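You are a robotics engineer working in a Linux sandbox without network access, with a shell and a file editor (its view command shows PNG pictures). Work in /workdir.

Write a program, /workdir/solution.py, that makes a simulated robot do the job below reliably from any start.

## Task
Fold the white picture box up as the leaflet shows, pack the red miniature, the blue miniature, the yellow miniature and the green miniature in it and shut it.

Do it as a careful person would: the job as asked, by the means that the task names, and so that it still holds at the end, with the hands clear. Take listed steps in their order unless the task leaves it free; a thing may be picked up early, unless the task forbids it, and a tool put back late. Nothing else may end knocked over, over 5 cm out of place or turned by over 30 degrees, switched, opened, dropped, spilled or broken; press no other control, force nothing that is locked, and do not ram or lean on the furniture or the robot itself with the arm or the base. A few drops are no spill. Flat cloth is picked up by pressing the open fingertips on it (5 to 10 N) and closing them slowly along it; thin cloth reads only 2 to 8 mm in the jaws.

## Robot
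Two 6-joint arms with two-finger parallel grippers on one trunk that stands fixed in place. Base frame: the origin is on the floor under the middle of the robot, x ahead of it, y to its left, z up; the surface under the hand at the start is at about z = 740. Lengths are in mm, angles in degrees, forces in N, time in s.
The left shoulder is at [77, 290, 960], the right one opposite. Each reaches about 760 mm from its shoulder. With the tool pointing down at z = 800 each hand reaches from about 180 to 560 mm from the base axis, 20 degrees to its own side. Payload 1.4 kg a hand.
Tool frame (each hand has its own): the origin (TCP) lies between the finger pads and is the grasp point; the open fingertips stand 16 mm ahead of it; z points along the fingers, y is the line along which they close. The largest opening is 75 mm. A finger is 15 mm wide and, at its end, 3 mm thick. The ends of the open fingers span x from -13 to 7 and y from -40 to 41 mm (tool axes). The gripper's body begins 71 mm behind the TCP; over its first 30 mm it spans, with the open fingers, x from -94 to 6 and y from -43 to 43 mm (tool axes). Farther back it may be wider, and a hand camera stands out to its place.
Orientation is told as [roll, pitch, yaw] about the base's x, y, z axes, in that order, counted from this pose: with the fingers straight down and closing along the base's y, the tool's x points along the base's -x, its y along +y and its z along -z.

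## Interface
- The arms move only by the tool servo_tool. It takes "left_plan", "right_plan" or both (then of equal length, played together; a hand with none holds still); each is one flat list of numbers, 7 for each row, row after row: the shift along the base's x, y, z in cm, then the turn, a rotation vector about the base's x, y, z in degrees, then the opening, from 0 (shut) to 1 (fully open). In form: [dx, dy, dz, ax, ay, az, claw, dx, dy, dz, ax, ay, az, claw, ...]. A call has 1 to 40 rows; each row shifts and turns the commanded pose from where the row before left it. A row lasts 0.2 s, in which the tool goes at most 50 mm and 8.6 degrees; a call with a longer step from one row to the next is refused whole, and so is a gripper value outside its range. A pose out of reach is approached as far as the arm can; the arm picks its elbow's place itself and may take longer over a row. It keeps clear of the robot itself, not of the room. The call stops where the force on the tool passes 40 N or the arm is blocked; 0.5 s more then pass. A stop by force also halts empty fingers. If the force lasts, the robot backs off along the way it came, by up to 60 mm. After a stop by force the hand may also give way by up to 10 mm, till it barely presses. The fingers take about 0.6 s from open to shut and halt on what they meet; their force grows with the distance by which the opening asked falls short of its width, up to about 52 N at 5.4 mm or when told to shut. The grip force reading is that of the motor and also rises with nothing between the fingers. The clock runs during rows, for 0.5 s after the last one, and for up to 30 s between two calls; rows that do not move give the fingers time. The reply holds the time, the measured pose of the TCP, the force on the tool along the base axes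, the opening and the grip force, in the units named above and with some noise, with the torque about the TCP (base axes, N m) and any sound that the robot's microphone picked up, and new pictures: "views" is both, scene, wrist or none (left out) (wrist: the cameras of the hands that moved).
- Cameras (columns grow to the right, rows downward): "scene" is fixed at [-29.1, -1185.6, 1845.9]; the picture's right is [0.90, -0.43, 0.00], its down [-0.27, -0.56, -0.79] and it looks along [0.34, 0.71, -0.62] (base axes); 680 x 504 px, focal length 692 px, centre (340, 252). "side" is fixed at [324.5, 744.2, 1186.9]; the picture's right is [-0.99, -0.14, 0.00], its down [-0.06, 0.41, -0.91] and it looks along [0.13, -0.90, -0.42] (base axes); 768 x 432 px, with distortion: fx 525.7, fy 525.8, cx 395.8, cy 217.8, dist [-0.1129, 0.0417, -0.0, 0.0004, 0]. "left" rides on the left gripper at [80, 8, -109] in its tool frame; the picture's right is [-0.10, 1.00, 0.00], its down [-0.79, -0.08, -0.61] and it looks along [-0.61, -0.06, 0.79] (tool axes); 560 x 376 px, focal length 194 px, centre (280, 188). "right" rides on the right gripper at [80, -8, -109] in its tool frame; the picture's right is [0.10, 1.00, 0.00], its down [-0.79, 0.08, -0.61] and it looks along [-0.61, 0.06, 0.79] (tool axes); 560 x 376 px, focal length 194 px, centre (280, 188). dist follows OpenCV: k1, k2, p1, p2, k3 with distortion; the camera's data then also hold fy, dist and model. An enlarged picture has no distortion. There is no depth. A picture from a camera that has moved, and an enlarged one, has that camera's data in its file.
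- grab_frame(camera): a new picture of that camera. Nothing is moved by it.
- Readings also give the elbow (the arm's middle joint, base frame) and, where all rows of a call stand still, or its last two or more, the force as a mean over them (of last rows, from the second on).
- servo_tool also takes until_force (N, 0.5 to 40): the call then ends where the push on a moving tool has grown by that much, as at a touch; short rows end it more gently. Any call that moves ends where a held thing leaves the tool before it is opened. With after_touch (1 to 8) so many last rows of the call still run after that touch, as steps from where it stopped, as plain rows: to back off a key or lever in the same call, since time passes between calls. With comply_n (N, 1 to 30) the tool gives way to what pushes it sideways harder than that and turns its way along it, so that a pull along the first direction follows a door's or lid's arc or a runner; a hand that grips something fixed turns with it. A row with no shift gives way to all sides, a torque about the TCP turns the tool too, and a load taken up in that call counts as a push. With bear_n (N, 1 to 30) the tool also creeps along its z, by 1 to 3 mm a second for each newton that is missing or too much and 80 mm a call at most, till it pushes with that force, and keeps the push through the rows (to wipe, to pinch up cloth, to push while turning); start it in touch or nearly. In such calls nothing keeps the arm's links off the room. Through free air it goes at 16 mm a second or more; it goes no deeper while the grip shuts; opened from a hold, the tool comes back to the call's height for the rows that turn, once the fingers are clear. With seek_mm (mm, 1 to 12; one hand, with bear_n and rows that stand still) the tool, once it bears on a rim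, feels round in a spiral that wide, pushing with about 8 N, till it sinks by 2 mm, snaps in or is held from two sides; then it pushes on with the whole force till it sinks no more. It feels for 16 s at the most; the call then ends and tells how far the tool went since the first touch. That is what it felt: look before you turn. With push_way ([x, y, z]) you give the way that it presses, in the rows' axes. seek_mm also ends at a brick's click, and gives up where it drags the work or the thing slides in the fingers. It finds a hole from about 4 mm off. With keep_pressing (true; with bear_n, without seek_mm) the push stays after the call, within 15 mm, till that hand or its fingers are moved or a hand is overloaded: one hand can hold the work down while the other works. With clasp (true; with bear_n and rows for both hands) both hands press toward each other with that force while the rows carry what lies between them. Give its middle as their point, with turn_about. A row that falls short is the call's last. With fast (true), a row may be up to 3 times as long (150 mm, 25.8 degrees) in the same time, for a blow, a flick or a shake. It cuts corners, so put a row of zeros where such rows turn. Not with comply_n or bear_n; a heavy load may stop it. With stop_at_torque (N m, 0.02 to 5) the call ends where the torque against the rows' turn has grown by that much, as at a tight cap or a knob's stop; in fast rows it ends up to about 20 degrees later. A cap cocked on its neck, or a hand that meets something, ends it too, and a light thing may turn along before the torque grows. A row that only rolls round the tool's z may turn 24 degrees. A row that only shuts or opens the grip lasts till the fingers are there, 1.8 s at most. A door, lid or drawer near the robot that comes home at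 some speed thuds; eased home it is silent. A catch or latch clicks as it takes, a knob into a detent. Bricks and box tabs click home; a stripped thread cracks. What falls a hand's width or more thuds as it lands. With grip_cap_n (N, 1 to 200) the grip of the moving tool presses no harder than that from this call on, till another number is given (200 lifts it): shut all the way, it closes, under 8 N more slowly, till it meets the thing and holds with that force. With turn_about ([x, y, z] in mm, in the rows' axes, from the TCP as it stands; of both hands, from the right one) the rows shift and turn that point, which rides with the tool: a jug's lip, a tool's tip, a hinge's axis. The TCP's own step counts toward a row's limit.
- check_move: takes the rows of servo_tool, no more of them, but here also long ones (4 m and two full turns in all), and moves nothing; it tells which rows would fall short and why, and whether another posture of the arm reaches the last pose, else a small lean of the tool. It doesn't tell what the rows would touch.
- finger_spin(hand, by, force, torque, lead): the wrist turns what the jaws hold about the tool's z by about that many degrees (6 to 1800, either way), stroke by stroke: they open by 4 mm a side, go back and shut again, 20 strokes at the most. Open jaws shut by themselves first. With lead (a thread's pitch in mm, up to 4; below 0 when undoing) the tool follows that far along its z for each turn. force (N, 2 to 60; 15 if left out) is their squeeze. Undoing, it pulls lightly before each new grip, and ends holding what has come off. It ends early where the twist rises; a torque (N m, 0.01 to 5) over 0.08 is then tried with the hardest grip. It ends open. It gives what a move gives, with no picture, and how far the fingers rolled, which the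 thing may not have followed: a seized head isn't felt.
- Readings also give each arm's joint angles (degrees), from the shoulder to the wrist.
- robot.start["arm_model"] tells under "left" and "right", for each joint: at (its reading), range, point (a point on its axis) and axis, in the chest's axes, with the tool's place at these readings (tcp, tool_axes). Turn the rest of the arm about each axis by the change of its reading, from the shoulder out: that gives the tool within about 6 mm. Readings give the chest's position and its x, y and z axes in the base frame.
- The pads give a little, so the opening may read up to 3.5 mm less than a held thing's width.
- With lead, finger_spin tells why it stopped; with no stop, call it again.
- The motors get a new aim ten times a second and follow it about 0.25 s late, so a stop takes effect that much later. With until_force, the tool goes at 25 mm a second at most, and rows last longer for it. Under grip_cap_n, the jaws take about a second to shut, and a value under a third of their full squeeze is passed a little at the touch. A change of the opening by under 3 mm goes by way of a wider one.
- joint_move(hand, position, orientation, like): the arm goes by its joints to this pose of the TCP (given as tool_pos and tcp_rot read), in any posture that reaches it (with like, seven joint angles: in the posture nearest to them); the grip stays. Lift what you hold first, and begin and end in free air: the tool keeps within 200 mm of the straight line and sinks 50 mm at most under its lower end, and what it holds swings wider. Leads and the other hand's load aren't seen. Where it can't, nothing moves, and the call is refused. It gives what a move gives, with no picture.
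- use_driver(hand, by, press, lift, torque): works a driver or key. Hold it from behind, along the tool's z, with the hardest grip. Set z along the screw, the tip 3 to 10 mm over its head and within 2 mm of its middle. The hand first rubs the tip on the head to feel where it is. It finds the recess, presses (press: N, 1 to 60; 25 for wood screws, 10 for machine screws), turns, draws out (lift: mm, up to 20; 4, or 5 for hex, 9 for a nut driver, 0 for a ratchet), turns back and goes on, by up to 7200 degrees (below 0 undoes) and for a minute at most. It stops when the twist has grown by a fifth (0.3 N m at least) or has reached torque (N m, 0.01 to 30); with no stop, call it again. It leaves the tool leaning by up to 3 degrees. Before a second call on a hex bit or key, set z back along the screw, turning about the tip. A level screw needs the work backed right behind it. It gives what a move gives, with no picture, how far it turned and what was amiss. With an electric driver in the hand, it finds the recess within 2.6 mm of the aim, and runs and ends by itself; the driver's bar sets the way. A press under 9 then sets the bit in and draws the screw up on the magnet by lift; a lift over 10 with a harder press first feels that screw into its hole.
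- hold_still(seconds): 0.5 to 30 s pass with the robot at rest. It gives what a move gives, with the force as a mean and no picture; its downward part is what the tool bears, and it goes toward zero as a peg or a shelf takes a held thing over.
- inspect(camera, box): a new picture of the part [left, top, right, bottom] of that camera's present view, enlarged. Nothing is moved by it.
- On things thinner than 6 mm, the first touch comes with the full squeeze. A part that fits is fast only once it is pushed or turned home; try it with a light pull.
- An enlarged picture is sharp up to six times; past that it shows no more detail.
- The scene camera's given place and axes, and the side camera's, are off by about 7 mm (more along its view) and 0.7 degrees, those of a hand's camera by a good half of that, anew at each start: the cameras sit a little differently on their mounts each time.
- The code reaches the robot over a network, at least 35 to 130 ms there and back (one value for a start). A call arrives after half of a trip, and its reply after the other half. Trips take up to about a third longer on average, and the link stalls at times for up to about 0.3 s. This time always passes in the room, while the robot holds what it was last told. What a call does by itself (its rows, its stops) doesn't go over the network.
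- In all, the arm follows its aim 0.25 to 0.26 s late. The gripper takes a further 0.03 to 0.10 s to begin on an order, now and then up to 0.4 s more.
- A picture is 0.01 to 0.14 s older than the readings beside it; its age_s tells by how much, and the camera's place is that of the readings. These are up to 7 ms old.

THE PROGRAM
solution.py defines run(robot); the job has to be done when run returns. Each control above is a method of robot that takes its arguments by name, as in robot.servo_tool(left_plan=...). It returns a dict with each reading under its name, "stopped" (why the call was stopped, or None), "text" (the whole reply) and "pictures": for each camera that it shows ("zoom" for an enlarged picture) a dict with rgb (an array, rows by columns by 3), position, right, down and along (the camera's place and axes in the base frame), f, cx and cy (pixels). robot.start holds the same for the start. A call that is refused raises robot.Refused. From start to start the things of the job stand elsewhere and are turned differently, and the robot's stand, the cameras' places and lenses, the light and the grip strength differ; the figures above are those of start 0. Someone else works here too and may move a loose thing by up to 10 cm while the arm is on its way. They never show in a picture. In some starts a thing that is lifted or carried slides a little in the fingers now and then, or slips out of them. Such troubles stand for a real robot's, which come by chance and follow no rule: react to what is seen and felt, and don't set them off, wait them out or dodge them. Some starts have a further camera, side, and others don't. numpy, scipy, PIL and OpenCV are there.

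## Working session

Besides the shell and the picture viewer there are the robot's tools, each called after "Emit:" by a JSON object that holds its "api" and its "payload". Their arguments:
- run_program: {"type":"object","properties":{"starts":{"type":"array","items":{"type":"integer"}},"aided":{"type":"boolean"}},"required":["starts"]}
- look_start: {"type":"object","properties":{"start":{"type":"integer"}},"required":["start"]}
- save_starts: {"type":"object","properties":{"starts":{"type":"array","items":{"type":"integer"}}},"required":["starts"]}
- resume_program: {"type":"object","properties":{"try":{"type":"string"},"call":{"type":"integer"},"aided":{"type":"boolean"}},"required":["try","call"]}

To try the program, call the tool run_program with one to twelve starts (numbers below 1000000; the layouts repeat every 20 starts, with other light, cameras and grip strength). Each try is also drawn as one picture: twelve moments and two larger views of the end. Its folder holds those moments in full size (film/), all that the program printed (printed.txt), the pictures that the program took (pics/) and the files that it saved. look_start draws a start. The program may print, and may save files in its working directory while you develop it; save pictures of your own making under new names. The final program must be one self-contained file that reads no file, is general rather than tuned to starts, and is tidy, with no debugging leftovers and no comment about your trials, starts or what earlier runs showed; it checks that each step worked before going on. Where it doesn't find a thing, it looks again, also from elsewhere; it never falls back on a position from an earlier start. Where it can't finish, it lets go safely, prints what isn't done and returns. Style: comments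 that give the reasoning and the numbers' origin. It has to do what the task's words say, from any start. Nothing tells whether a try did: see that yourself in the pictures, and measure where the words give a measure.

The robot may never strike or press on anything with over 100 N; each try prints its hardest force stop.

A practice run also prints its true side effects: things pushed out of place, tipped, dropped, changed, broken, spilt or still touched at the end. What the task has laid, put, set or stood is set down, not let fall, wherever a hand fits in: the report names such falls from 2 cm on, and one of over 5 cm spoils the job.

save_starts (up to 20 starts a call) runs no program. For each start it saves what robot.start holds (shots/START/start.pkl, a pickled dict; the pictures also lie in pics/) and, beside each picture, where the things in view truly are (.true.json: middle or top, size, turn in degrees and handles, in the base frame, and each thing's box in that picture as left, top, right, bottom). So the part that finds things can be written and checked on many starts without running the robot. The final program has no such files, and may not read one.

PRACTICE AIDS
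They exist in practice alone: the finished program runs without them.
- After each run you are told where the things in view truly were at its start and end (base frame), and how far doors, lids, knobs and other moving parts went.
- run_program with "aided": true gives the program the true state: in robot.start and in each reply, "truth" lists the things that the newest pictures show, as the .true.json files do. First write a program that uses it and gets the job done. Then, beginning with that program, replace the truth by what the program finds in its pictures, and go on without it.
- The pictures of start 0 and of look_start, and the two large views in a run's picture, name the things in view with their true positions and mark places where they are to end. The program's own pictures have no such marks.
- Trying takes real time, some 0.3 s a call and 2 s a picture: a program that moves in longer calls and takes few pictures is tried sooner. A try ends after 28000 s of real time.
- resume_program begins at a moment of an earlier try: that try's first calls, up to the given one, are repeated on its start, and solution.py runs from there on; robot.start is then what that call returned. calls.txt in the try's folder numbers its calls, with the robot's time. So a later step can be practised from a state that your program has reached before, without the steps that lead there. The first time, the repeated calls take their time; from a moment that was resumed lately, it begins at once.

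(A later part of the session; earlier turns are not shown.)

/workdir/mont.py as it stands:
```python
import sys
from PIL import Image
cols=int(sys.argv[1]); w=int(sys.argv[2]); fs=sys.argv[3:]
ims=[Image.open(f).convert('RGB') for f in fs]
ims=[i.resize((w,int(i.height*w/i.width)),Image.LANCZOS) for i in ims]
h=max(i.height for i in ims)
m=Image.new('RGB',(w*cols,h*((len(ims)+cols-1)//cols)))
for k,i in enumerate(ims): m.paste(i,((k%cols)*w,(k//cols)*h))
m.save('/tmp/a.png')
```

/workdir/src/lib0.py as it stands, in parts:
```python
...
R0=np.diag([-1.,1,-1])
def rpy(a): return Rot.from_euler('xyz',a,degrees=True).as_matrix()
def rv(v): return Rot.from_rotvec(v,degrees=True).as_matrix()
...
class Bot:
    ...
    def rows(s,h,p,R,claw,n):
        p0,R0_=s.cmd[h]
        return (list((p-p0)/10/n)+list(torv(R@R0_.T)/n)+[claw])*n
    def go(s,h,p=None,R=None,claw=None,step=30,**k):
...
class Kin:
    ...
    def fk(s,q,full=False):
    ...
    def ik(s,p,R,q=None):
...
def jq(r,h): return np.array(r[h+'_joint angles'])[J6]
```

Emit:
{"api": "run_program", "payload": {"starts": [5], "aided": true}}

```text
start 5: the program ran to its end; ended at 49 s after 36 calls; force stops 0; side effects: flat box is still touched; picture: runs/010_start5/film.png
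truly, at the start (base frame, mm): white picture box middle [312.0, 2.0, 741.0], turned -174.0 degrees; red miniature middle [540.0, 29.0, 754.0], turned -92.0 degrees; white picture box inside top [312.0, 1.0, 743.0], turned -174.0 degrees; blue miniature middle [533.0, -53.0, 754.0], turned -97.0 degrees; yellow miniature middle [526.0, -135.0, 754.0], turned -94.0 degrees; green miniature middle [519.0, -216.0, 754.0], turned -98.0 degrees; white picture box front wall middle [299.0, 118.0, 741.0], turned to -0.0 degrees (shut 90.0, open 0.0); white picture box lid middle [336.0, -224.0, 741.0], turned to 0.0 degrees (shut 90.0, open 0.0); white picture box wall top middle [297.0, 141.0, 741.0], turned to 0.0 degrees (shut 90.0, open 0.0); white picture box inner wall middle [294.0, 163.0, 741.0], turned to 0.0 degrees (shut 90.0, open 0.0); white picture box left lid wing middle [438.0, -215.0, 741.0], turned to 0.0 degrees (shut 90.0, open 0.0); white picture box left front ear middle [409.0, 131.0, 741.0], turned to 0.0 degrees (shut 90.0, open 0.0); white picture box lid flap middle [348.0, -330.0, 741.0], turned to 0.0 degrees (shut 90.0, open 0.0); white picture box back wall middle [324.0, -113.0, 741.0], turned to -0.0 degrees (shut 90.0, open 0.0); white picture box right lid wing middle [235.0, -237.0, 741.0], turned to 0.0 degrees (shut 90.0, open 0.0); white picture box right front ear middle [189.0, 107.0, 741.0], turned to 0.0 degrees (shut 90.0, open 0.0)
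truly, at the end (base frame, mm): white picture box middle [312.0, 3.0, 741.0], turned -174.0 degrees; red miniature middle [540.0, 29.0, 754.0], turned -92.0 degrees; white picture box inside top [312.0, 1.0, 743.0], turned -174.0 degrees; blue miniature middle [533.0, -53.0, 754.0], turned -97.0 degrees; yellow miniature middle [526.0, -135.0, 754.0], turned -94.0 degrees; green miniature middle [519.0, -216.0, 754.0], turned -98.0 degrees; white picture box inner wall middle [294.0, 163.0, 742.0], turned to 0.4 degrees (shut 90.0, open 0.0); white picture box left side middle [422.0, 15.0, 741.0], turned to 0.0 degrees (shut 90.0, open 0.0); white picture box wall top middle [297.0, 141.0, 742.0], turned to 0.3 degrees (shut 90.0, open 0.0); white picture box back wall middle [325.0, -113.0, 741.0], turned to 0.1 degrees (shut 90.0, open 0.0); white picture box front wall middle [299.0, 118.0, 741.0], turned to -0.0 degrees (shut 90.0, open 0.0); white picture box left back ear middle [435.0, -100.0, 742.0], turned to 0.1 degrees (shut 90.0, open 0.0); white picture box right side middle [201.0, -10.0, 741.0], turned to 0.0 degrees (shut 90.0, open 0.0); white picture box left front ear middle [409.0, 131.0, 742.0], turned to 0.0 degrees (shut 90.0, open 0.0); white picture box right front ear middle [189.0, 107.0, 742.0], turned to -0.0 degrees (shut 90.0, open 0.0); white picture box right back ear middle [214.0, -124.0, 742.0], turned to 0.0 degrees (shut 90.0, open 0.0)
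truly, parts that move: white picture box front wall turns from 90 (shut) to 0 (open) degrees: -0 at the start, -0 to 5.5 on the way, -0 at the end; white picture box lid turns from 90 (shut) to 0 (open) degrees: 0 at the start, 0 to 0 on the way, 0 at the end; white picture box wall top turns from 90 (shut) to 0 (open) degrees: 0 at the start, 0 to 6.6 on the way, 0.3 at the end; white picture box inner wall turns from 90 (shut) to 0 (open) degrees: 0 at the start, 0 to 6.1 on the way, 0.4 at the end; white picture box left lid wing turns from 90 (shut) to 0 (open) degrees: 0 at the start, 0 to 0 on the way, 0 at the end; white picture box left front ear turns from 90 (shut) to 0 (open) degrees: 0 at the start, -0.1 to 0 on the way, 0 at the end; white picture box lid flap turns from 90 (shut) to 0 (open) degrees: 0 at the start, 0 to 0 on the way, 0 at the end; white picture box back wall turns from 90 (shut) to 0 (open) degrees: -0 at the start, -0 to 0.1 on the way, 0.1 at the end
r cmd [20.0, -0.0, 100.0] tip [18.3, -4.8, 101.7] F [-4.8, -4.1, -0.2] 
r cmd [20.0, -0.0, 15.0] tip [24.3, 0.2, 21.4] F [0.1, -0.1, 2.4] 
r cmd [20.0, -0.0, -35.0] tip [23.2, 0.8, 2.1] F [-3.7, -6.1, 17.9] 
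l cmd [-108.0, 163.5, 60.0] tip [-106.7, 164.0, 59.6] F [2.8, -0.9, 1.2] 
l cmd [-108.0, 163.5, 15.0] tip [-104.1, 162.1, 18.4] F [0.6, -0.1, 3.1] 
l cmd [-108.0, 163.5, -10.0] tip [-105.6, 162.9, 3.0] F [-1.4, -0.6, 5.3] 
l cmd [-108.0, 125.5, -6.0] tip [-106.6, 158.9, 2.1] F [1.3, 12.0, 15.3] 
    ({}, ([312.0, 2.0, 741.0], -174.0, 0))
l cmd [-108.0, 125.5, 12.0] tip [-108.8, 129.8, 18.5] F [0.8, 1.0, -4.4] 
    ({}, ([312.0, 2.0, 741.0], -174.0, 0))
l cmd [-108.0, 121.5, 25.0] tip [-108.6, 124.7, 32.5] F [0.6, 0.4, -2.6] 
    ({}, ([312.0, 3.0, 741.0], -174.0, 0))
l cmd [-108.0, 173.5, 25.0] tip [-106.4, 171.7, 35.0] F [2.4, -2.4, -2.9] 
    ({}, ([312.0, 3.0, 741.0], -174.0, 0))
l cmd [108.0, 163.5, 60.0] tip [107.4, 164.4, 70.8] F [-5.9, -1.1, 1.0] 
l cmd [108.0, 163.5, 15.0] tip [112.4, 163.3, 29.5] F [0.3, -0.1, 2.6] 
l cmd [108.0, 163.5, -10.0] tip [111.5, 163.4, 5.0] F [0.7, -0.6, 2.1] 
l cmd [108.0, 125.5, -6.0] tip [109.0, 138.2, 5.6] F [-1.1, 6.7, 3.4] 
    ({}, ([312.0, 3.0, 741.0], -174.0, 0))
l cmd [108.0, 125.5, 12.0] tip [104.8, 129.1, 13.8] F [0.1, -0.3, -2.8] 
    ({}, ([312.0, 3.0, 741.0], -174.0, 0))
l cmd [108.0, 121.5, 25.0] tip [105.4, 125.8, 27.6] F [0.0, 0.3, -2.0] 
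    ({}, ([312.0, 3.0, 741.0], -174.0, 0))
l cmd [108.0, 173.5, 25.0] tip [104.4, 173.3, 29.3] F [-1.3, 0.1, -1.3] 
    ({}, ([312.0, 3.0, 741.0], -174.0, 0))
l cmd [0.0, 199.0, 60.0] tip [0.6, 198.2, 67.6] F [3.0, 0.2, -3.7] 
l cmd [0.0, 199.0, 15.0] tip [1.4, 199.5, 27.4] F [-0.4, 0.2, 2.1] 
l cmd [0.0, 199.0, -10.0] tip [-1.8, 199.9, 1.2] F [0.4, -1.3, 3.0] 
l cmd [-0.0, 161.0, -6.0] tip [3.7, 178.2, 2.0] F [-1.6, 17.1, 7.2] 
    ({}, ([312.0, 3.0, 741.0], -174.0, 0))
l cmd [-0.0, 161.0, 12.0] tip [4.0, 178.0, 7.2] F [1.2, 7.2, -4.7] 
    ({'inner wall': 1.0, 'wall top': 1.2, 'front wall': 1.8}, ([312.0, 3.0, 741.0], -174.0, 0))
l cmd [-0.0, 157.0, 25.0] tip [4.7, 175.2, 20.0] F [2.5, 8.2, -2.9] 
    ({'inner wall': 6.1, 'wall top': 6.6, 'front wall': 5.5}, ([312.0, 2.0, 741.0], -174.0, 0))
l cmd [-0.0, 209.0, 25.0] tip [-1.0, 208.7, 35.4] F [-1.6, -2.9, 1.3] 
    ({}, ([312.0, 3.0, 741.0], -174.0, 0))
```

```bash
cd /workdir; d=$(ls -d runs/* | tail -1); python3 mont.py 4 400 $d/a??.png
```

```text
(no output)
```

View /tmp/a.png

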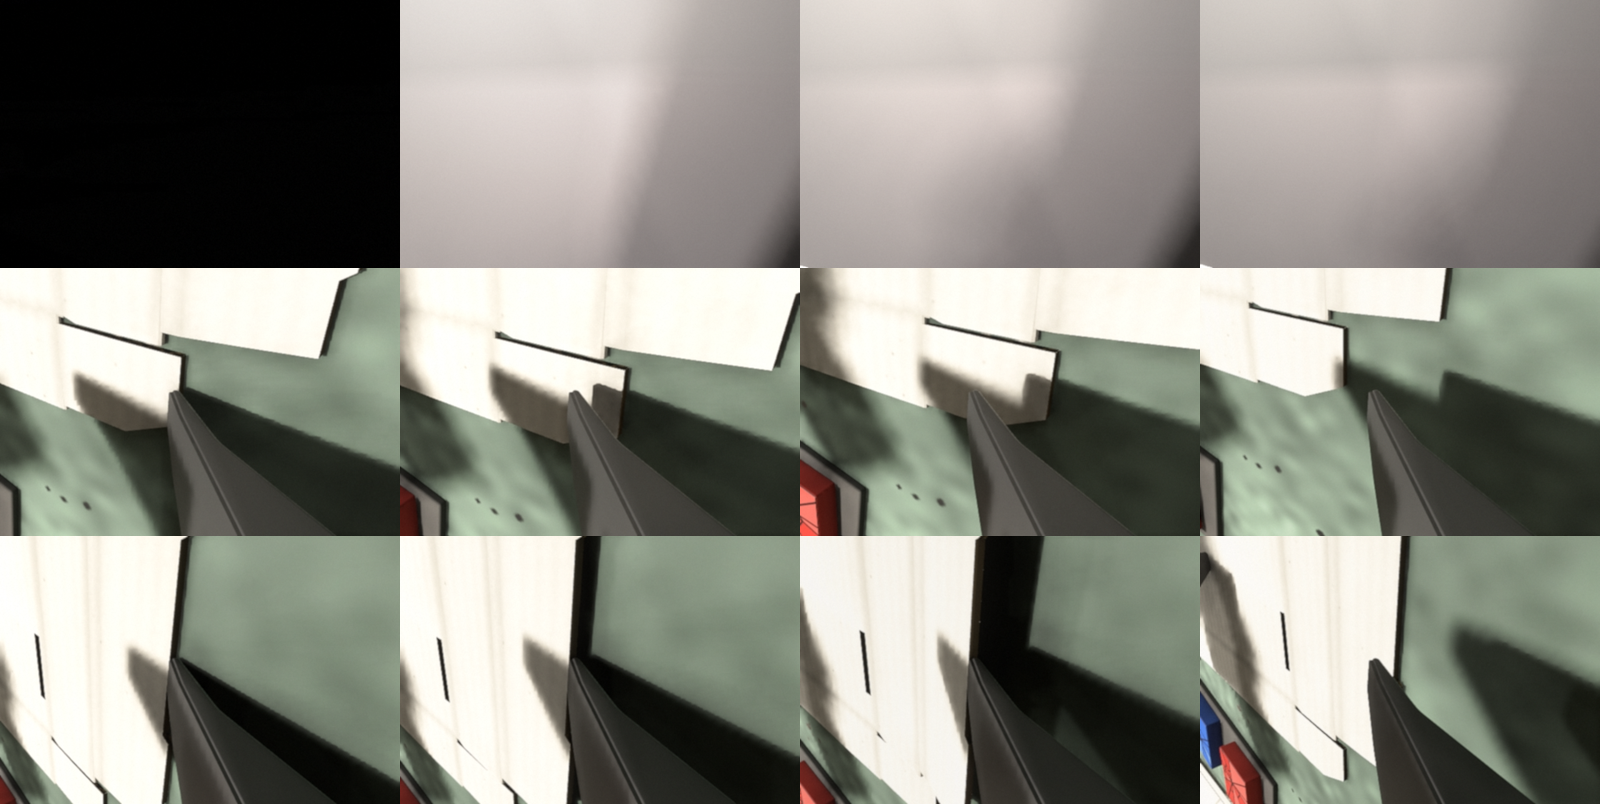

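```bash
cd /workdir
cat > src/e.py <<'EOF'
def run(robot):
    b=Bot(robot); b.show=lambda h:None
    K={h:Kin(robot.start,h) for h in('left','right')}
    log=[]
    rng=np.random.default_rng(1)
    def both(Q,n):
        k={}
        for h in Q:
            p,R=K[h].fk(Q[h]); k[h+'_plan']=[float(x) for x in b.rows(h,p,R,0,n)]; b.cmd[h]=(p,R)
        b.r=robot.servo_tool(**k)
        log.append(('m',n,{h:Q[h].copy() for h in Q},b.r))
    for base in ([380,170,840,0],[480,280,850,-40]):
        Q={}
        for h,sg in(('left',1),('right',-1)):
            p=np.array([base[0],sg*base[1],base[2]]); R=rv([0,base[3]-5,0])@R0
            b.go(h,p,R,0); Q[h]=K[h].ik(p,R,jq(b.r,h))[0]
        for i in range(24):
            d=rng.choice([-1,1],6)*rng.uniform(.3,1,6)*[3,3,3,4,4,4]
            both({h:Q[h]+d for h in Q},rng.choice([4,4,8]))
            if i%6==0:
                b.r=robot.hold_still(seconds=2); log.append(('h',0,log[-1][2],b.r))
    pickle.dump((robot.start['arm_model'],log),open('z.pkl','wb'))
EOF
cat src/lib0.py src/e.py > solution.py
```

```text
(no output)
```

Emit:
{"api": "run_program", "payload": {"starts": [5,8], "aided": true}}

```text
start 5: the program ran to its end; ended at 107 s after 60 calls; force stops 0; side effects: none; picture: runs/011_start5/film.png
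truly, at the start (base frame, mm): white picture box middle [312.0, 2.0, 741.0], turned -174.0 degrees; red miniature middle [540.0, 29.0, 754.0], turned -92.0 degrees; white picture box inside top [312.0, 1.0, 743.0], turned -174.0 degrees; blue miniature middle [533.0, -53.0, 754.0], turned -97.0 degrees; yellow miniature middle [526.0, -135.0, 754.0], turned -94.0 degrees; green miniature middle [519.0, -216.0, 754.0], turned -98.0 degrees; white picture box front wall middle [299.0, 118.0, 741.0], turned to -0.0 degrees (shut 90.0, open 0.0); white picture box lid middle [336.0, -224.0, 741.0], turned to 0.0 degrees (shut 90.0, open 0.0); white picture box wall top middle [297.0, 141.0, 741.0], turned to 0.0 degrees (shut 90.0, open 0.0); white picture box inner wall middle [294.0, 163.0, 741.0], turned to 0.0 degrees (shut 90.0, open 0.0); white picture box left lid wing middle [438.0, -215.0, 741.0], turned to 0.0 degrees (shut 90.0, open 0.0); white picture box left front ear middle [409.0, 131.0, 741.0], turned to 0.0 degrees (shut 90.0, open 0.0); white picture box lid flap middle [348.0, -330.0, 741.0], turned to 0.0 degrees (shut 90.0, open 0.0); white picture box back wall middle [324.0, -113.0, 741.0], turned to -0.0 degrees (shut 90.0, open 0.0); white picture box right lid wing middle [235.0, -237.0, 741.0], turned to 0.0 degrees (shut 90.0, open 0.0); white picture box right front ear middle [189.0, 107.0, 741.0], turned to 0.0 degrees (shut 90.0, open 0.0)
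truly, at the end (base frame, mm): white picture box middle [312.0, 2.0, 741.0], turned -174.0 degrees; red miniature middle [540.0, 29.0, 754.0], turned -92.0 degrees; white picture box inside top [312.0, 1.0, 743.0], turned -174.0 degrees; blue miniature middle [533.0, -53.0, 754.0], turned -97.0 degrees; yellow miniature middle [526.0, -135.0, 754.0], turned -94.0 degrees; green miniature middle [519.0, -216.0, 754.0], turned -98.0 degrees; white picture box left lid wing middle [438.0, -215.0, 741.0], turned to 0.0 degrees (shut 90.0, open 0.0); white picture box lid flap middle [348.0, -330.0, 741.0], turned to 0.0 degrees (shut 90.0, open 0.0); white picture box lid middle [336.0, -224.0, 741.0], turned to 0.0 degrees (shut 90.0, open 0.0); white picture box left front ear middle [409.0, 131.0, 741.0], turned to 0.0 degrees (shut 90.0, open 0.0); white picture box left back ear middle [434.0, -101.0, 741.0], turned to 0.0 degrees (shut 90.0, open 0.0); drying board middle [529.0, -94.0, 743.0], turned -95.0 degrees; white picture box inner wall middle [294.0, 163.0, 741.0], turned to 0.0 degrees (shut 90.0, open 0.0); white picture box wall top middle [297.0, 141.0, 741.0], turned to 0.0 degrees (shut 90.0, open 0.0); white picture box back wall middle [324.0, -113.0, 741.0], turned to -0.0 degrees (shut 90.0, open 0.0); white picture box right lid wing middle [235.0, -237.0, 741.0], turned to 0.0 degrees (shut 90.0, open 0.0)
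truly, parts that move: white picture box front wall turns from 90 (shut) to 0 (open) degrees: -0 at the start, -0 to -0 on the way, -0 at the end; white picture box lid turns from 90 (shut) to 0 (open) degrees: 0 at the start, 0 to 0 on the way, 0 at the end; white picture box wall top turns from 90 (shut) to 0 (open) degrees: 0 at the start, 0 to 0 on the way, 0 at the end; white picture box inner wall turns from 90 (shut) to 0 (open) degrees: 0 at the start, 0 to 0 on the way, 0 at the end; white picture box left lid wing turns from 90 (shut) to 0 (open) degrees: 0 at the start, 0 to 0 on the way, 0 at the end; white picture box left front ear turns from 90 (shut) to 0 (open) degrees: 0 at the start, 0 to 0 on the way, 0 at the end; white picture box lid flap turns from 90 (shut) to 0 (open) degrees: 0 at the start, 0 to 0 on the way, 0 at the end; white picture box back wall turns from 90 (shut) to 0 (open) degrees: -0 at the start, -0 to -0 on the way, -0 at the end

start 8: the program ran to its end; ended at 104 s after 60 calls; force stops 0; side effects: none; picture: runs/011_start8/film.png
truly, at the start (base frame, mm): white picture box middle [324.0, 77.0, 741.0], turned 173.0 degrees; red miniature middle [538.0, 143.0, 754.0], turned -87.0 degrees; white picture box inside top [324.0, 76.0, 743.0], turned 173.0 degrees; blue miniature middle [538.0, 61.0, 754.0], turned -92.0 degrees; yellow miniature middle [538.0, -21.0, 754.0], turned -89.0 degrees; green miniature middle [538.0, -103.0, 754.0], turned -93.0 degrees; white picture box lid middle [298.0, -148.0, 741.0], turned to 0.0 degrees (shut 90.0, open 0.0); white picture box front wall middle [338.0, 193.0, 741.0], turned to -0.0 degrees (shut 90.0, open 0.0); white picture box wall top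 middle [341.0, 215.0, 741.0], turned to 0.0 degrees (shut 90.0, open 0.0); white picture box inner wall middle [344.0, 238.0, 741.0], turned to 0.0 degrees (shut 90.0, open 0.0); white picture box back wall middle [311.0, -38.0, 741.0], turned to -0.0 degrees (shut 90.0, open 0.0); white picture box left front ear middle [448.0, 181.0, 741.0], turned to 0.0 degrees (shut 90.0, open 0.0); white picture box left lid wing middle [398.0, -163.0, 741.0], turned to 0.0 degrees (shut 90.0, open 0.0); white picture box right lid wing middle [196.0, -139.0, 741.0], turned to 0.0 degrees (shut 90.0, open 0.0); white picture box lid flap middle [285.0, -254.0, 741.0], turned to 0.0 degrees (shut 90.0, open 0.0); white picture box right front ear middle [228.0, 207.0, 741.0], turned to 0.0 degrees (shut 90.0, open 0.0)
truly, at the end (base frame, mm): white picture box middle [324.0, 77.0, 741.0], turned 173.0 degrees; red miniature middle [538.0, 143.0, 754.0], turned -87.0 degrees; white picture box inside top [324.0, 76.0, 743.0], turned 173.0 degrees; blue miniature middle [538.0, 61.0, 754.0], turned -92.0 degrees; yellow miniature middle [538.0, -21.0, 754.0], turned -89.0 degrees; green miniature middle [538.0, -103.0, 754.0], turned -93.0 degrees; white picture box left front ear middle [448.0, 181.0, 741.0], turned to 0.0 degrees (shut 90.0, open 0.0); white picture box inner wall middle [344.0, 238.0, 741.0], turned to 0.0 degrees (shut 90.0, open 0.0); white picture box wall top middle [341.0, 215.0, 741.0], turned to 0.0 degrees (shut 90.0, open 0.0); white picture box left lid wing middle [398.0, -163.0, 741.0], turned to 0.0 degrees (shut 90.0, open 0.0); white picture box front wall middle [338.0, 193.0, 741.0], turned to -0.0 degrees (shut 90.0, open 0.0); white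 picture box lid flap middle [285.0, -254.0, 741.0], turned to 0.0 degrees (shut 90.0, open 0.0); white picture box lid middle [298.0, -148.0, 741.0], turned to 0.0 degrees (shut 90.0, open 0.0); white picture box left side middle [435.0, 64.0, 741.0], turned to 0.0 degrees (shut 90.0, open 0.0); white picture box right front ear middle [228.0, 207.0, 741.0], turned to 0.0 degrees (shut 90.0, open 0.0); white picture box left back ear middle [421.0, -51.0, 741.0], turned to 0.0 degrees (shut 90.0, open 0.0)
truly, parts that move: white picture box lid turns from 90 (shut) to 0 (open) degrees: 0 at the start, 0 to 0 on the way, 0 at the end; white picture box front wall turns from 90 (shut) to 0 (open) degrees: -0 at the start, -0 to -0 on the way, -0 at the end; white picture box wall top turns from 90 (shut) to 0 (open) degrees: 0 at the start, 0 to 0 on the way, 0 at the end; white picture box inner wall turns from 90 (shut) to 0 (open) degrees: 0 at the start, 0 to 0 on the way, 0 at the end; white picture box back wall turns from 90 (shut) to 0 (open) degrees: -0 at the start, -0 to -0 on the way, -0 at the end; white picture box left front ear turns from 90 (shut) to 0 (open) degrees: 0 at the start, 0 to 0 on the way, 0 at the end; white picture box left lid wing turns from 90 (shut) to 0 (open) degrees: 0 at the start, 0 to 0 on the way, 0 at the end; white picture box right lid wing turns from 90 (shut) to 0 (open) degrees: 0 at the start, 0 to 0 on the way, 0 at the end
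```

```bash
cd /workdir; cat > /tmp/r.py <<'EOF'
exec(open('src/lib0.py').read())
import glob
np.set_printoptions(precision=2,suppress=True,linewidth=200)
for f in sorted(glob.glob('runs/*/z.pkl'))[-2:]:
  am,log=pickle.load(open(f,'rb'))
  for h in('left','right'):
    k=Kin({'arm_model':am},h); last=None; D=[];Hd=[]
    for i,(kind,n,Q,r) in enumerate(log):
        pm=np.array(r[h+'_tool_pos']);Rm=rpy(r[h+'_tcp_rot'])@R0
        qm,_=k.ik(pm,Rm,jq(r,h)); J=k.fk(qm,True)[2]; tau=J.T@np.r_[np.array(r[h+'_force'])/1000,r[h+'_wrist_torque']]
        if last is not None:
            if kind=='m': D.append((qm-last,Q[h]-qm,tau,np.full(6,i>=28)))
            else: Hd.append(qm-last)
        last=qm
    D=np.array(D); print(f[5:15],h,'creep',np.abs(Hd).mean(0))
    for part in(0,1):
      d=D[D[:,3,0]==part][1:]; o=[]
      for j in range(6):
        m=np.abs(d[:,0,j])>.5; s=np.sign(d[m,0,j]); A=np.c_[s,s*0+1]; c=np.linalg.lstsq(A,d[m,1,j],rcond=None)[0]
        kk=np.polyfit(d[:,1,j],d[:,2,j],1)
        o.append([c[0],c[1],np.std(A@c-d[m,1,j]),-kk[0]*57.3,kk[1]])
      o=np.array(o).T; print('  fric',o[0],'bias',o[1],'sd',o[2],'K',o[3].round(0),'t0',o[4])
EOF
python3 /tmp/r.py
```

```text
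011_start5 left creep [0.05 0.03 0.04 0.07 0.04 0.05]
  fric [0.21 0.73 0.4  0.34 0.41 0.38] bias [ 0.02 -0.29  0.23 -0.17 -0.15  0.12] sd [0.09 0.15 0.17 0.18 0.12 0.15] K [ 22.  14.  94. -56.  10.   6.] t0 [-0.06  0.05  0.44  0.19  0.    0.01]
  fric [0.26 0.58 0.53 0.51 0.41 0.3 ] bias [ 0.02 -0.34  0.08 -0.1  -0.07  0.1 ] sd [0.1  0.07 0.2  0.28 0.16 0.13] K [39. 56. 87. 26.  2.  7.] t0 [-0.06 -0.12  0.36  0.09  0.04  0.01]
011_start5 right creep [0.03 0.07 0.07 0.08 0.04 0.03]
  fric [0.26 0.72 0.48 0.48 0.5  0.41] bias [ 0.04 -0.32  0.21 -0.08  0.    0.11] sd [0.09 0.16 0.24 0.22 0.14 0.18] K [ 30.   1.  76. -28.   4.   5.] t0 [-0.02  0.06  0.39  0.07  0.    0.01]
  fric [0.24 0.63 0.53 0.58 0.44 0.36] bias [-0.02 -0.58  0.1   0.2  -0.07  0.1 ] sd [0.08 0.13 0.23 0.25 0.14 0.12] K [37. 40. 86. 17.  3.  8.] t0 [ 0.07 -0.26  0.31  0.18 -0.02  0.02]
011_start8 left creep [0.06 0.02 0.12 0.08 0.07 0.07]
  fric [0.28 0.8  0.46 0.39 0.34 0.39] bias [ 0.08 -0.27  0.2  -0.08 -0.07  0.05] sd [0.08 0.11 0.21 0.22 0.12 0.19] K [ 55.  12.  77. -37.   5.   5.] t0 [ 0.17  0.02  0.34  0.07 -0.06  0.01]
  fric [0.28 0.64 0.52 0.61 0.37 0.38] bias [ 0.06 -0.56  0.13  0.03 -0.09  0.05] sd [0.15 0.15 0.2  0.31 0.24 0.17] K [48. 56. 78. 17. -6.  7.] t0 [ 0.08 -0.31  0.29  0.1   0.02  0.01]
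011_start8 right creep [0.03 0.05 0.07 0.05 0.03 0.02]
  fric [0.29 0.7  0.48 0.4  0.4  0.33] bias [ 0.05 -0.44  0.44 -0.36 -0.05  0.13] sd [0.09 0.12 0.21 0.25 0.13 0.15] K [ 27.   5. 117. -50.   5.   7.] t0 [ 0.03  0.09  1.25  0.47 -0.01  0.  ]
  fric [0.25 0.56 0.47 0.55 0.37 0.29] bias [ 0.02 -0.49  0.16 -0.05 -0.08  0.03] sd [0.11 0.11 0.17 0.32 0.21 0.16] K [34. 60. 97. 26.  1.  6.] t0 [ 0.05 -0.26  0.72  0.24 -0.   -0.  ]
```

```bash
cd /workdir
python3 - <<'EOF'
import pickle
for s in range(20):
    d=pickle.load(open(f'/workdir/shots/{s}/start.pkl','rb'))
    print(s,[(c,p['rgb'].shape[:2],p['f'],'dist' in p) for c,p in d['pictures'].items() if c!='side'])
EOF
cat > src/arm.py <<'EOF'
import numpy as np
import cv2
from scipy.spatial.transform import Rotation

DOWN = np.diag([-1.0, 1.0, -1.0])
JOINTS = [0, 1, 3, 4, 5, 6]
FRICTION = np.array([0.26, 0.68, 0.48, 0.47, 0.41, 0.35])
SAG = np.array([0.04, -0.40, 0.20, -0.08, -0.06, 0.09])
STIFFNESS = np.array([80.0, 80.0, 80.0, 10.0, 10.0, 10.0])
SHUT_TIP = np.array([0.0, 0.0, 16.0])


def vec(*v):
    return np.array(v, float)


def turn(*degrees):
    return cv2.Rodrigues(np.radians(np.array(degrees, float).ravel()))[0]


def turn_of(R):
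    return np.degrees(cv2.Rodrigues(R)[0].ravel())


class Unreachable(Exception):
    pass


class Chain:
    def __init__(self, model, chest):
        self.at = np.array(model['at'])[JOINTS]
        self.points = np.array(model['point'])[JOINTS] + chest
        axes = np.array(model['axis'])[JOINTS]
        self.axes = axes / np.linalg.norm(axes, axis=1)[:, None]
        self.limits = np.array(model['range'])[JOINTS]
        self.tcp = np.array(model['tcp']) + chest
        self.tool = Rotation.from_matrix(np.array(model['tool_axes']).T).as_matrix()

    def frames(self, q):
        R, t = np.eye(3), np.zeros(3)
        axes, points = np.empty((6, 3)), np.empty((6, 3))
        for i in range(6):
            axes[i], points[i] = R @ self.axes[i], R @ self.points[i] + t
            R = R @ turn(self.axes[i] * (q[i] - self.at[i]))
            t = points[i] - R @ self.points[i]
        return R @ self.tcp + t, R @ self.tool, axes, points

    def pose(self, q):
        return self.frames(q)[:2]

    def solve(self, p, R, q):
        q = np.array(q, float)
        for _ in range(40):
            now, Rnow, axes, points = self.frames(q)
            miss = np.r_[p - now, np.radians(turn_of(R @ Rnow.T)) * 200]
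            if np.abs(miss).max() < 0.02:
                return q
            J = np.vstack([np.cross(axes, now - points).T, axes.T * 200])
            step = np.degrees(np.linalg.solve(J.T @ J + 25 * np.eye(6), J.T @ miss))
            q += step * min(1.0, 25 / np.abs(step).max())
        raise Unreachable('no posture for %s' % np.round(p))

    def room(self, q):
        return min((q - self.limits[:, 0]).min(), (self.limits[:, 1] - q).min())


class Arm:
    def __init__(self, rig, name):
        self.rig, self.name = rig, name
        self.chain = Chain(rig.reply['arm_model'][name], vec(0, 0, 960))
        self.claw = min(1.0, rig.reply[name + '_opening'] / 75)
        self.rows = []
        self.resync()

    def read(self):
        r = self.rig.reply
        R = Rotation.from_euler('xyz', r[self.name + '_tcp_rot'], degrees=True).as_matrix() @ DOWN
        return np.array(r[self.name + '_tool_pos']), R

    def joints(self):
        return self.chain.solve(*self.read(), np.array(self.rig.reply[self.name + '_joint angles'])[JOINTS])

    def resync(self):
        self.command = self.read()
        self.q = self.joints()
        self.goal = self.read()
        self.slip = np.zeros(6)
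        self.push = np.zeros(3)
        self.rows = []

    def at(self, point=SHUT_TIP):
        p, R = self.read()
        return p + R @ point

    def add(self, p, R, point, push, claw):
        q = self.chain.solve(p, R, self.q)
        self.slip = np.clip(self.slip + (q - self.q) / 0.12, -1, 1)
        _, _, axes, points = self.chain.frames(q)
        torque = np.cross(axes, p + R @ point - points) @ push / 1000
        aim = q + SAG + FRICTION * self.slip + np.degrees(torque / STIFFNESS)
        if self.chain.room(aim) < 0.5:
            raise Unreachable('%s joints %s' % (self.name, np.round(aim)))
        cp, cR = self.chain.pose(aim)
        shift, swing = cp - self.command[0], turn_of(cR @ self.command[1].T)
        n = int(max(np.linalg.norm(shift) / 48, np.linalg.norm(swing) / 8.4)) + 1
        self.rows += [[*(shift / 10 / n), *(swing / n), claw]] * n
        self.command, self.goal, self.q, self.push, self.claw = (cp, cR), (p, R), q, push, claw

    def to(self, place=None, R=None, point=SHUT_TIP, push=(0, 0, 0), claw=None, step=30.0):
        p0, R0 = self.goal
        start = p0 + R0 @ point
        place = start if place is None else np.asarray(place, float)
        R = R0 if R is None else R
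        swing = turn_of(R @ R0.T)
        push0, push = self.push, np.asarray(push, float)
        n = int(max(np.linalg.norm(place - start) / step, np.linalg.norm(swing) / min(7.0, step),
                    np.linalg.norm(push - push0) / 4)) + 1
        for s in np.arange(1, n + 1) / n:
            Rs = turn(swing * s) @ R0
            self.add(start + (place - start) * s - Rs @ point, Rs, point, push0 + (push - push0) * s,
                     self.claw if claw is None else claw)
        return self

    def wait(self, rows, claw=None):
        self.claw = self.claw if claw is None else claw
        self.rows += [[0, 0, 0, 0, 0, 0, self.claw]] * rows
        return self

    def go(self, **options):
        return self.rig.go(**options)


class Rig:
    def __init__(self, robot):
        self.robot, self.reply = robot, robot.start
        self.left, self.right = Arm(self, 'left'), Arm(self, 'right')

    def go(self, **options):
        arms = [a for a in (self.left, self.right) if a.rows]
        n = max([len(a.rows) for a in arms], default=0)
        for a in arms:
            a.wait(n - len(a.rows))
        for first in range(0, n, 40):
            plans = {a.name + '_plan': [float(v) for row in a.rows[first:first + 40] for v in row] for a in arms}
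            self.reply = self.robot.servo_tool(**plans, **options)
            self.note(arms)
            if self.reply['stopped']:
                for a in arms:
                    a.resync()
                return False
        for a in arms:
            a.rows = []
        return True

    def note(self, arms):
        pass
EOF
cat > src/dev.py <<'EOF'
import pickle
def f1(v): return np.round(np.asarray(v,float),1).tolist()
SHORT={'':'box','left side':'sF','right side':'sN','left front ear':'eFf','right front ear':'eNf','left back ear':'eFb','right back ear':'eNb','front wall':'fw','wall top':'wt','inner wall':'iw','back wall':'bw','lid':'lid','left lid wing':'wF','right lid wing':'wN','lid flap':'flap'}
def tr(r): return {t['name'].replace('white picture box','').strip():t for t in r.get('truth',[])}
def angs(r):
    t=tr(r)
    return ' '.join('%s=%.0f'%(SHORT[k],v['now']) for k,v in t.items() if 'now' in v and abs(v['now'])>.5)+(' box %s %s t%s'%(t['']['centre'],(t['']['yaw']+360)%360-180,t['']['tilt']) if '' in t else '')
def proj(p,P):
    d=np.asarray(P)-p['position']; z=d@p['along']
    return np.stack([(d@p['right'])/z*p['f']+p['cx'],(d@p['down'])/z*p['f']+p['cy']],-1)
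def save(n,p): cv2.imwrite(n+'.png',p['rgb'][...,::-1])
def zoom(robot,name,P,cam='scene',w=90):
    u=proj(robot.start['pictures'][cam] if cam in robot.start['pictures'] else CAMS[cam],P)
    r=robot.inspect(camera=cam,box=[int(u[0]-w),int(u[1]-w*.7),int(u[0]+w),int(u[1]+w*.7)])
    save(name,r['pictures']['zoom']); print('   ',name,angs(r)); return r
def _note(self,arms):
    for l in self.reply['text'].split('\n'):
        if not l.startswith(('time','left_','right_','chest','left joints','right joints')): print('  >>',l[:200])
Rig.note=_note
EOF
cat > src/e.py <<'EOF'
def run(robot):
    g=Rig(robot); L,Rt=g.left,g.right
    B=turn(0,0,6); o=vec(312,2,740.)
    W=lambda x,y,z:o+B@[x,y,z]
    def show(a,pt=SHUT_TIP): print(a.name[0],'goal',f1(B.T@(a.goal[0]+a.goal[1]@pt-o)),'at',f1(B.T@(a.at(pt)-o)),'F',g.reply[a.name+'_force'])
    Rt.to(W(20,-50,60),B@turn(25,0,0)@DOWN,claw=0).to(W(20,-50,12)).go(); show(Rt)
    Rt.to(W(20,-50,1),step=4).to(push=(0,0,-18)).go(); show(Rt)
    Rl=B@turn(0,8,0)@turn(0,0,-90)@DOWN
    pt=vec(0,-2,16)
    L.to(W(145,80,80),Rl,pt,claw=0).to(W(145,80,10),point=pt).go(); show(L,pt)
    L.to(W(145,80,0),point=pt,step=3).to(point=pt,push=(0,0,-2)).go(); show(L,pt)
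    L.to(W(130,80,0),point=pt,step=3,push=(-3,0,-1.5)).to(point=pt,push=(-9,0,-1)).go(); show(L,pt)
    x0=(B.T@(L.at(pt)-o)); rad=39; c=x0-[rad,0,0]
    def look(n):
        r=robot.inspect(camera='left',box=[160,90,400,250]); save(n,r['pictures']['zoom']); print('   ',angs(r))
    look('a0')
    k=1
    for th in range(3,121,3):
        a=np.radians(th); u=vec(np.cos(a),0,np.sin(a))
        L.to(W(*(c+rad*u)),point=pt,push=B@(-8*u*max(0.2,1-th/90)+vec(-u[2],0,u[0])),step=3)
        if th in(12,30,60,90,120):
            L.go(); show(L,pt); look(f'a{k}'); k+=1
    L.to(W(100,80,70),point=pt).go(); look('a6')
    robot.hold_still(seconds=10); look('a7')
EOF
cat src/arm.py src/dev.py src/e.py > solution.py
```

```text
0 [('scene', (504, 680), 692.4, False), ('right', (376, 560), 193.7, False), ('left', (376, 560), 193.7, False)]
1 [('scene', (504, 680), 692.4, False), ('right', (376, 560), 193.7, False), ('left', (376, 560), 193.7, False)]
2 [('scene', (504, 680), 552.7, False), ('right', (376, 560), 193.7, False), ('left', (376, 560), 193.7, False)]
3 [('scene', (504, 680), 567.3, False), ('right', (376, 560), 193.7, False), ('left', (376, 560), 193.7, False)]
4 [('scene', (504, 680), 507.9, False), ('right', (376, 560), 193.7, False), ('left', (376, 560), 193.7, False)]
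5 [('scene', (504, 680), 692.4, False), ('right', (376, 560), 193.7, False), ('left', (376, 560), 193.7, False)]
6 [('scene', (504, 680), 559.6, False), ('right', (376, 560), 193.7, False), ('left', (376, 560), 193.7, False)]
7 [('scene', (504, 680), 495.0, False), ('right', (376, 560), 193.7, False), ('left', (376, 560), 193.7, False)]
8 [('scene', (504, 680), 647.1, False), ('right', (376, 560), 193.7, False), ('left', (376, 560), 193.7, False)]
9 [('scene', (504, 680), 692.4, False), ('right', (376, 560), 193.7, False), ('left', (376, 560), 193.7, False)]
10 [('scene', (504, 680), 589.3, False), ('right', (376, 560), 193.7, False), ('left', (376, 560), 193.7, False)]
11 [('scene', (504, 680), 692.4, False), ('right', (376, 560), 193.7, False), ('left', (376, 560), 193.7, False)]
12 [('scene', (504, 680), 545.5, False), ('right', (376, 560), 193.7, False), ('left', (376, 560), 193.7, False)]
13 [('scene', (504, 680), 692.4, False), ('right', (376, 560), 193.7, False), ('left', (376, 560), 193.7, False)]
14 [('scene', (504, 680), 568.0, False), ('right', (376, 560), 193.7, False), ('left', (376, 560), 193.7, False)]
15 [('scene', (504, 680), 692.4, False), ('right', (376, 560), 193.7, False), ('left', (376, 560), 193.7, False)]
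16 [('scene', (504, 680), 692.4, False), ('right', (376, 560), 193.7, False), ('left', (376, 560), 193.7, False)]
17 [('scene', (504, 680), 692.4, False), ('right', (376, 560), 193.7, False), ('left', (376, 560), 193.7, False)]
18 [('scene', (504, 680), 692.4, False), ('right', (376, 560), 193.7, False), ('left', (376, 560), 193.7, False)]
19 [('scene', (504, 680), 625.0, False), ('right', (376, 560), 193.7, False), ('left', (376, 560), 193.7, False)]
```

Emit:
{"api": "run_program", "payload": {"starts": [5], "aided": true}}

```text
start 5: the program ran to its end; ended at 37 s after 20 calls; force stops 0; side effects: flat box is still touched; picture: runs/012_start5/film.png
truly, at the start (base frame, mm): white picture box middle [312.0, 2.0, 741.0], turned -174.0 degrees; red miniature middle [540.0, 29.0, 754.0], turned -92.0 degrees; white picture box inside top [312.0, 1.0, 743.0], turned -174.0 degrees; blue miniature middle [533.0, -53.0, 754.0], turned -97.0 degrees; yellow miniature middle [526.0, -135.0, 754.0], turned -94.0 degrees; green miniature middle [519.0, -216.0, 754.0], turned -98.0 degrees; white picture box front wall middle [299.0, 118.0, 741.0], turned to -0.0 degrees (shut 90.0, open 0.0); white picture box lid middle [336.0, -224.0, 741.0], turned to 0.0 degrees (shut 90.0, open 0.0); white picture box wall top middle [297.0, 141.0, 741.0], turned to 0.0 degrees (shut 90.0, open 0.0); white picture box inner wall middle [294.0, 163.0, 741.0], turned to 0.0 degrees (shut 90.0, open 0.0); white picture box left lid wing middle [438.0, -215.0, 741.0], turned to 0.0 degrees (shut 90.0, open 0.0); white picture box left front ear middle [409.0, 131.0, 741.0], turned to 0.0 degrees (shut 90.0, open 0.0); white picture box lid flap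 middle [348.0, -330.0, 741.0], turned to 0.0 degrees (shut 90.0, open 0.0); white picture box back wall middle [324.0, -113.0, 741.0], turned to -0.0 degrees (shut 90.0, open 0.0); white picture box right lid wing middle [235.0, -237.0, 741.0], turned to 0.0 degrees (shut 90.0, open 0.0); white picture box right front ear middle [189.0, 107.0, 741.0], turned to 0.0 degrees (shut 90.0, open 0.0)
truly, at the end (base frame, mm): white picture box middle [296.0, -5.0, 741.0], turned -166.0 degrees; red miniature middle [541.0, 30.0, 754.0], turned -91.0 degrees; white picture box inside top [296.0, -6.0, 743.0], turned -166.0 degrees; blue miniature middle [535.0, -52.0, 754.0], turned -96.0 degrees; yellow miniature middle [528.0, -134.0, 754.0], turned -93.0 degrees; green miniature middle [522.0, -215.0, 754.0], turned -97.0 degrees; white picture box back wall middle [323.0, -118.0, 742.0], turned to 0.2 degrees (shut 90.0, open 0.0); white picture box left front ear middle [376.0, 136.0, 742.0], turned to 0.6 degrees (shut 90.0, open 0.0); white picture box left back ear middle [431.0, -91.0, 742.0], turned to 0.4 degrees (shut 90.0, open 0.0); white picture box left side middle [404.0, 22.0, 741.0], turned to 0.1 degrees (shut 90.0, open 0.0); white picture box right back ear middle [215.0, -143.0, 742.0], turned to 0.3 degrees (shut 90.0, open 0.0); white picture box right side middle [188.0, -31.0, 742.0], turned to 0.3 degrees (shut 90.0, open 0.0); white picture box front wall middle [268.0, 108.0, 742.0], turned to 0.3 degrees (shut 90.0, open 0.0); white picture box lid middle [349.0, -226.0, 742.0], turned to -0.2 degrees (shut 90.0, open 0.0); white picture box wall top middle [263.0, 131.0, 742.0], turned to -0.0 degrees (shut 90.0, open 0.0); white picture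 box inner wall middle [258.0, 152.0, 742.0], turned to -0.0 degrees (shut 90.0, open 0.0)
truly, parts that move: white picture box front wall turns from 90 (shut) to 0 (open) degrees: -0 at the start, -0 to 0.3 on the way, 0.3 at the end; white picture box lid turns from 90 (shut) to 0 (open) degrees: 0 at the start, -0.2 to 0 on the way, -0.2 at the end; white picture box wall top turns from 90 (shut) to 0 (open) degrees: 0 at the start, 0 to 0 on the way, -0 at the end; white picture box inner wall turns from 90 (shut) to 0 (open) degrees: 0 at the start, 0 to 0 on the way, -0 at the end; white picture box left lid wing turns from 90 (shut) to 0 (open) degrees: 0 at the start, 0 to 0 on the way, 0 at the end; white picture box left front ear turns from 90 (shut) to 0 (open) degrees: 0 at the start, 0 to 0.6 on the way, 0.6 at the end; white picture box lid flap turns from 90 (shut) to 0 (open) degrees: 0 at the start, 0 to 0 on the way, 0 at the end; white picture box back wall turns from 90 (shut) to 0 (open) degrees: -0 at the start, -0 to 0.2 on the way, 0.2 at the end
r goal [20.0, -50.0, 12.0] at [19.4, -48.5, 13.3] F [0.3, -0.5, 2.6]
r goal [20.0, -50.0, 1.0] at [17.8, -51.5, 0.6] F [-0.2, -0.6, 18.9]
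l goal [145.0, 80.0, 10.0] at [144.9, 78.0, 12.8] F [-1.2, -0.2, 2.0]
l goal [145.0, 80.0, 0.0] at [145.5, 78.0, 0.7] F [4.6, -3.4, 5.0]
l goal [130.0, 80.0, 0.0] at [107.6, 85.7, 2.1] F [9.9, -1.6, -0.3]
     box [302.0, -2.0, 741.0] 11.0 t0
l goal [106.8, 85.7, 10.2] at [50.5, 98.1, 11.6] F [4.8, -2.2, -2.1]
    eFf=1 box [296.0, -5.0, 741.0] 14.0 t0
l goal [102.4, 85.7, 21.6] at [55.7, 94.0, 18.5] F [2.8, -1.0, -2.2]
    eFf=1 box [296.0, -5.0, 741.0] 14.0 t0
l goal [88.1, 85.7, 35.9] at [68.6, 87.1, 31.3] F [5.8, -3.3, -1.7]
    eFf=1 box [296.0, -5.0, 741.0] 14.0 t0
l goal [68.6, 85.7, 41.1] at [58.6, 84.7, 38.0] F [4.0, -3.0, -0.9]
    eFf=1 box [296.0, -5.0, 741.0] 14.0 t0
l goal [49.1, 85.7, 35.9] at [46.0, 83.4, 33.8] F [5.9, -2.9, -1.2]
    eFf=1 box [296.0, -5.0, 741.0] 14.0 t0
    eFf=1 box [296.0, -5.0, 741.0] 14.0 t0
    eFf=1 box [296.0, -5.0, 741.0] 14.0 t0
```

```bash
cd /workdir; d=$(ls -d runs/* | tail -1); python3 mont.py 4 400 $d/a?.png
```

```text
(no output)
```

View /tmp/a.png

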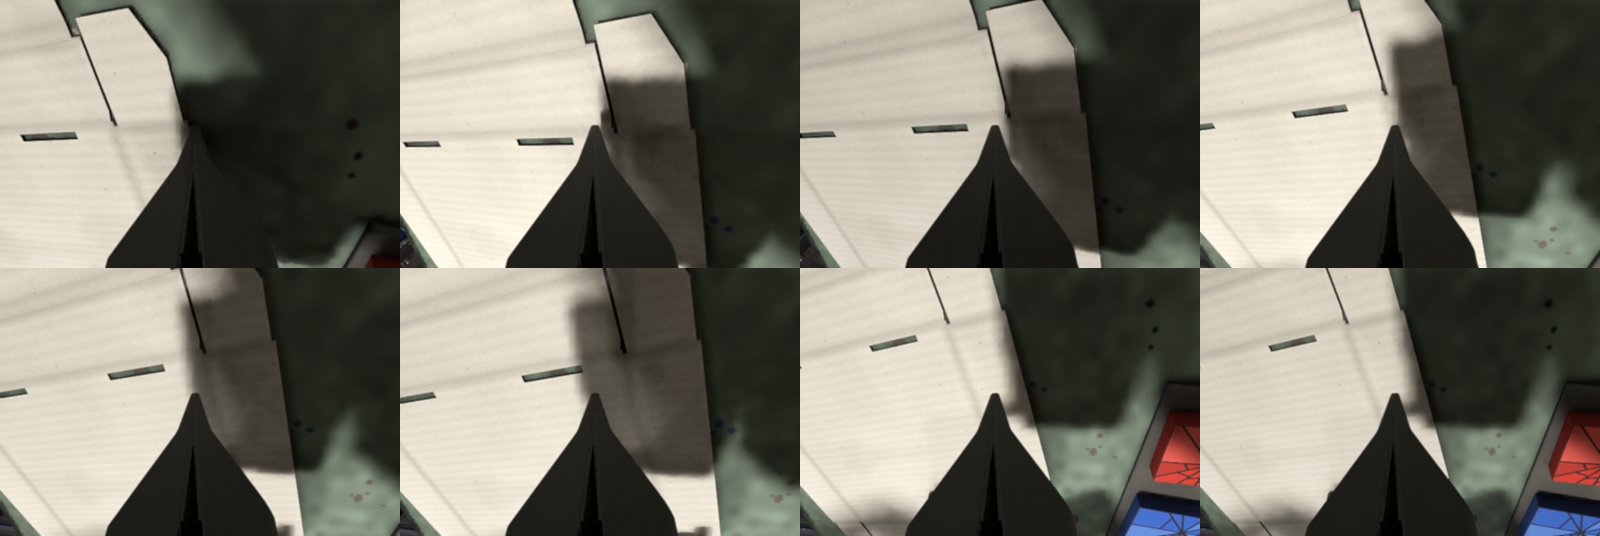

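```bash
cd /workdir
python3 - <<'EOF'
s=open('src/e.py').read()
s=s.replace("Rt.to(W(20,-50,60),B@turn(25,0,0)@DOWN,claw=0).to(W(20,-50,12))","Rt.to(W(-40,10,60),B@turn(30,0,0)@turn(0,0,90)@DOWN,claw=.5).to(W(-40,10,12))")
s=s.replace("Rt.to(W(20,-50,1),step=4).to(push=(0,0,-18))","Rt.to(W(-40,10,1),step=4).to(push=(0,0,-22))")
s=s.replace("145,80","145,20").replace("130,80","130,20").replace("100,80","100,20").replace("push=(-3,0,-1.5)","push=(-1.5,0,-1)").replace("(-9,0,-1)","(-5,0,-.5)").replace("-8*u","-5*u")
open('src/e.py','w').write(s)
EOF
cat src/arm.py src/dev.py src/e.py > solution.py
```

```text
(no output)
```

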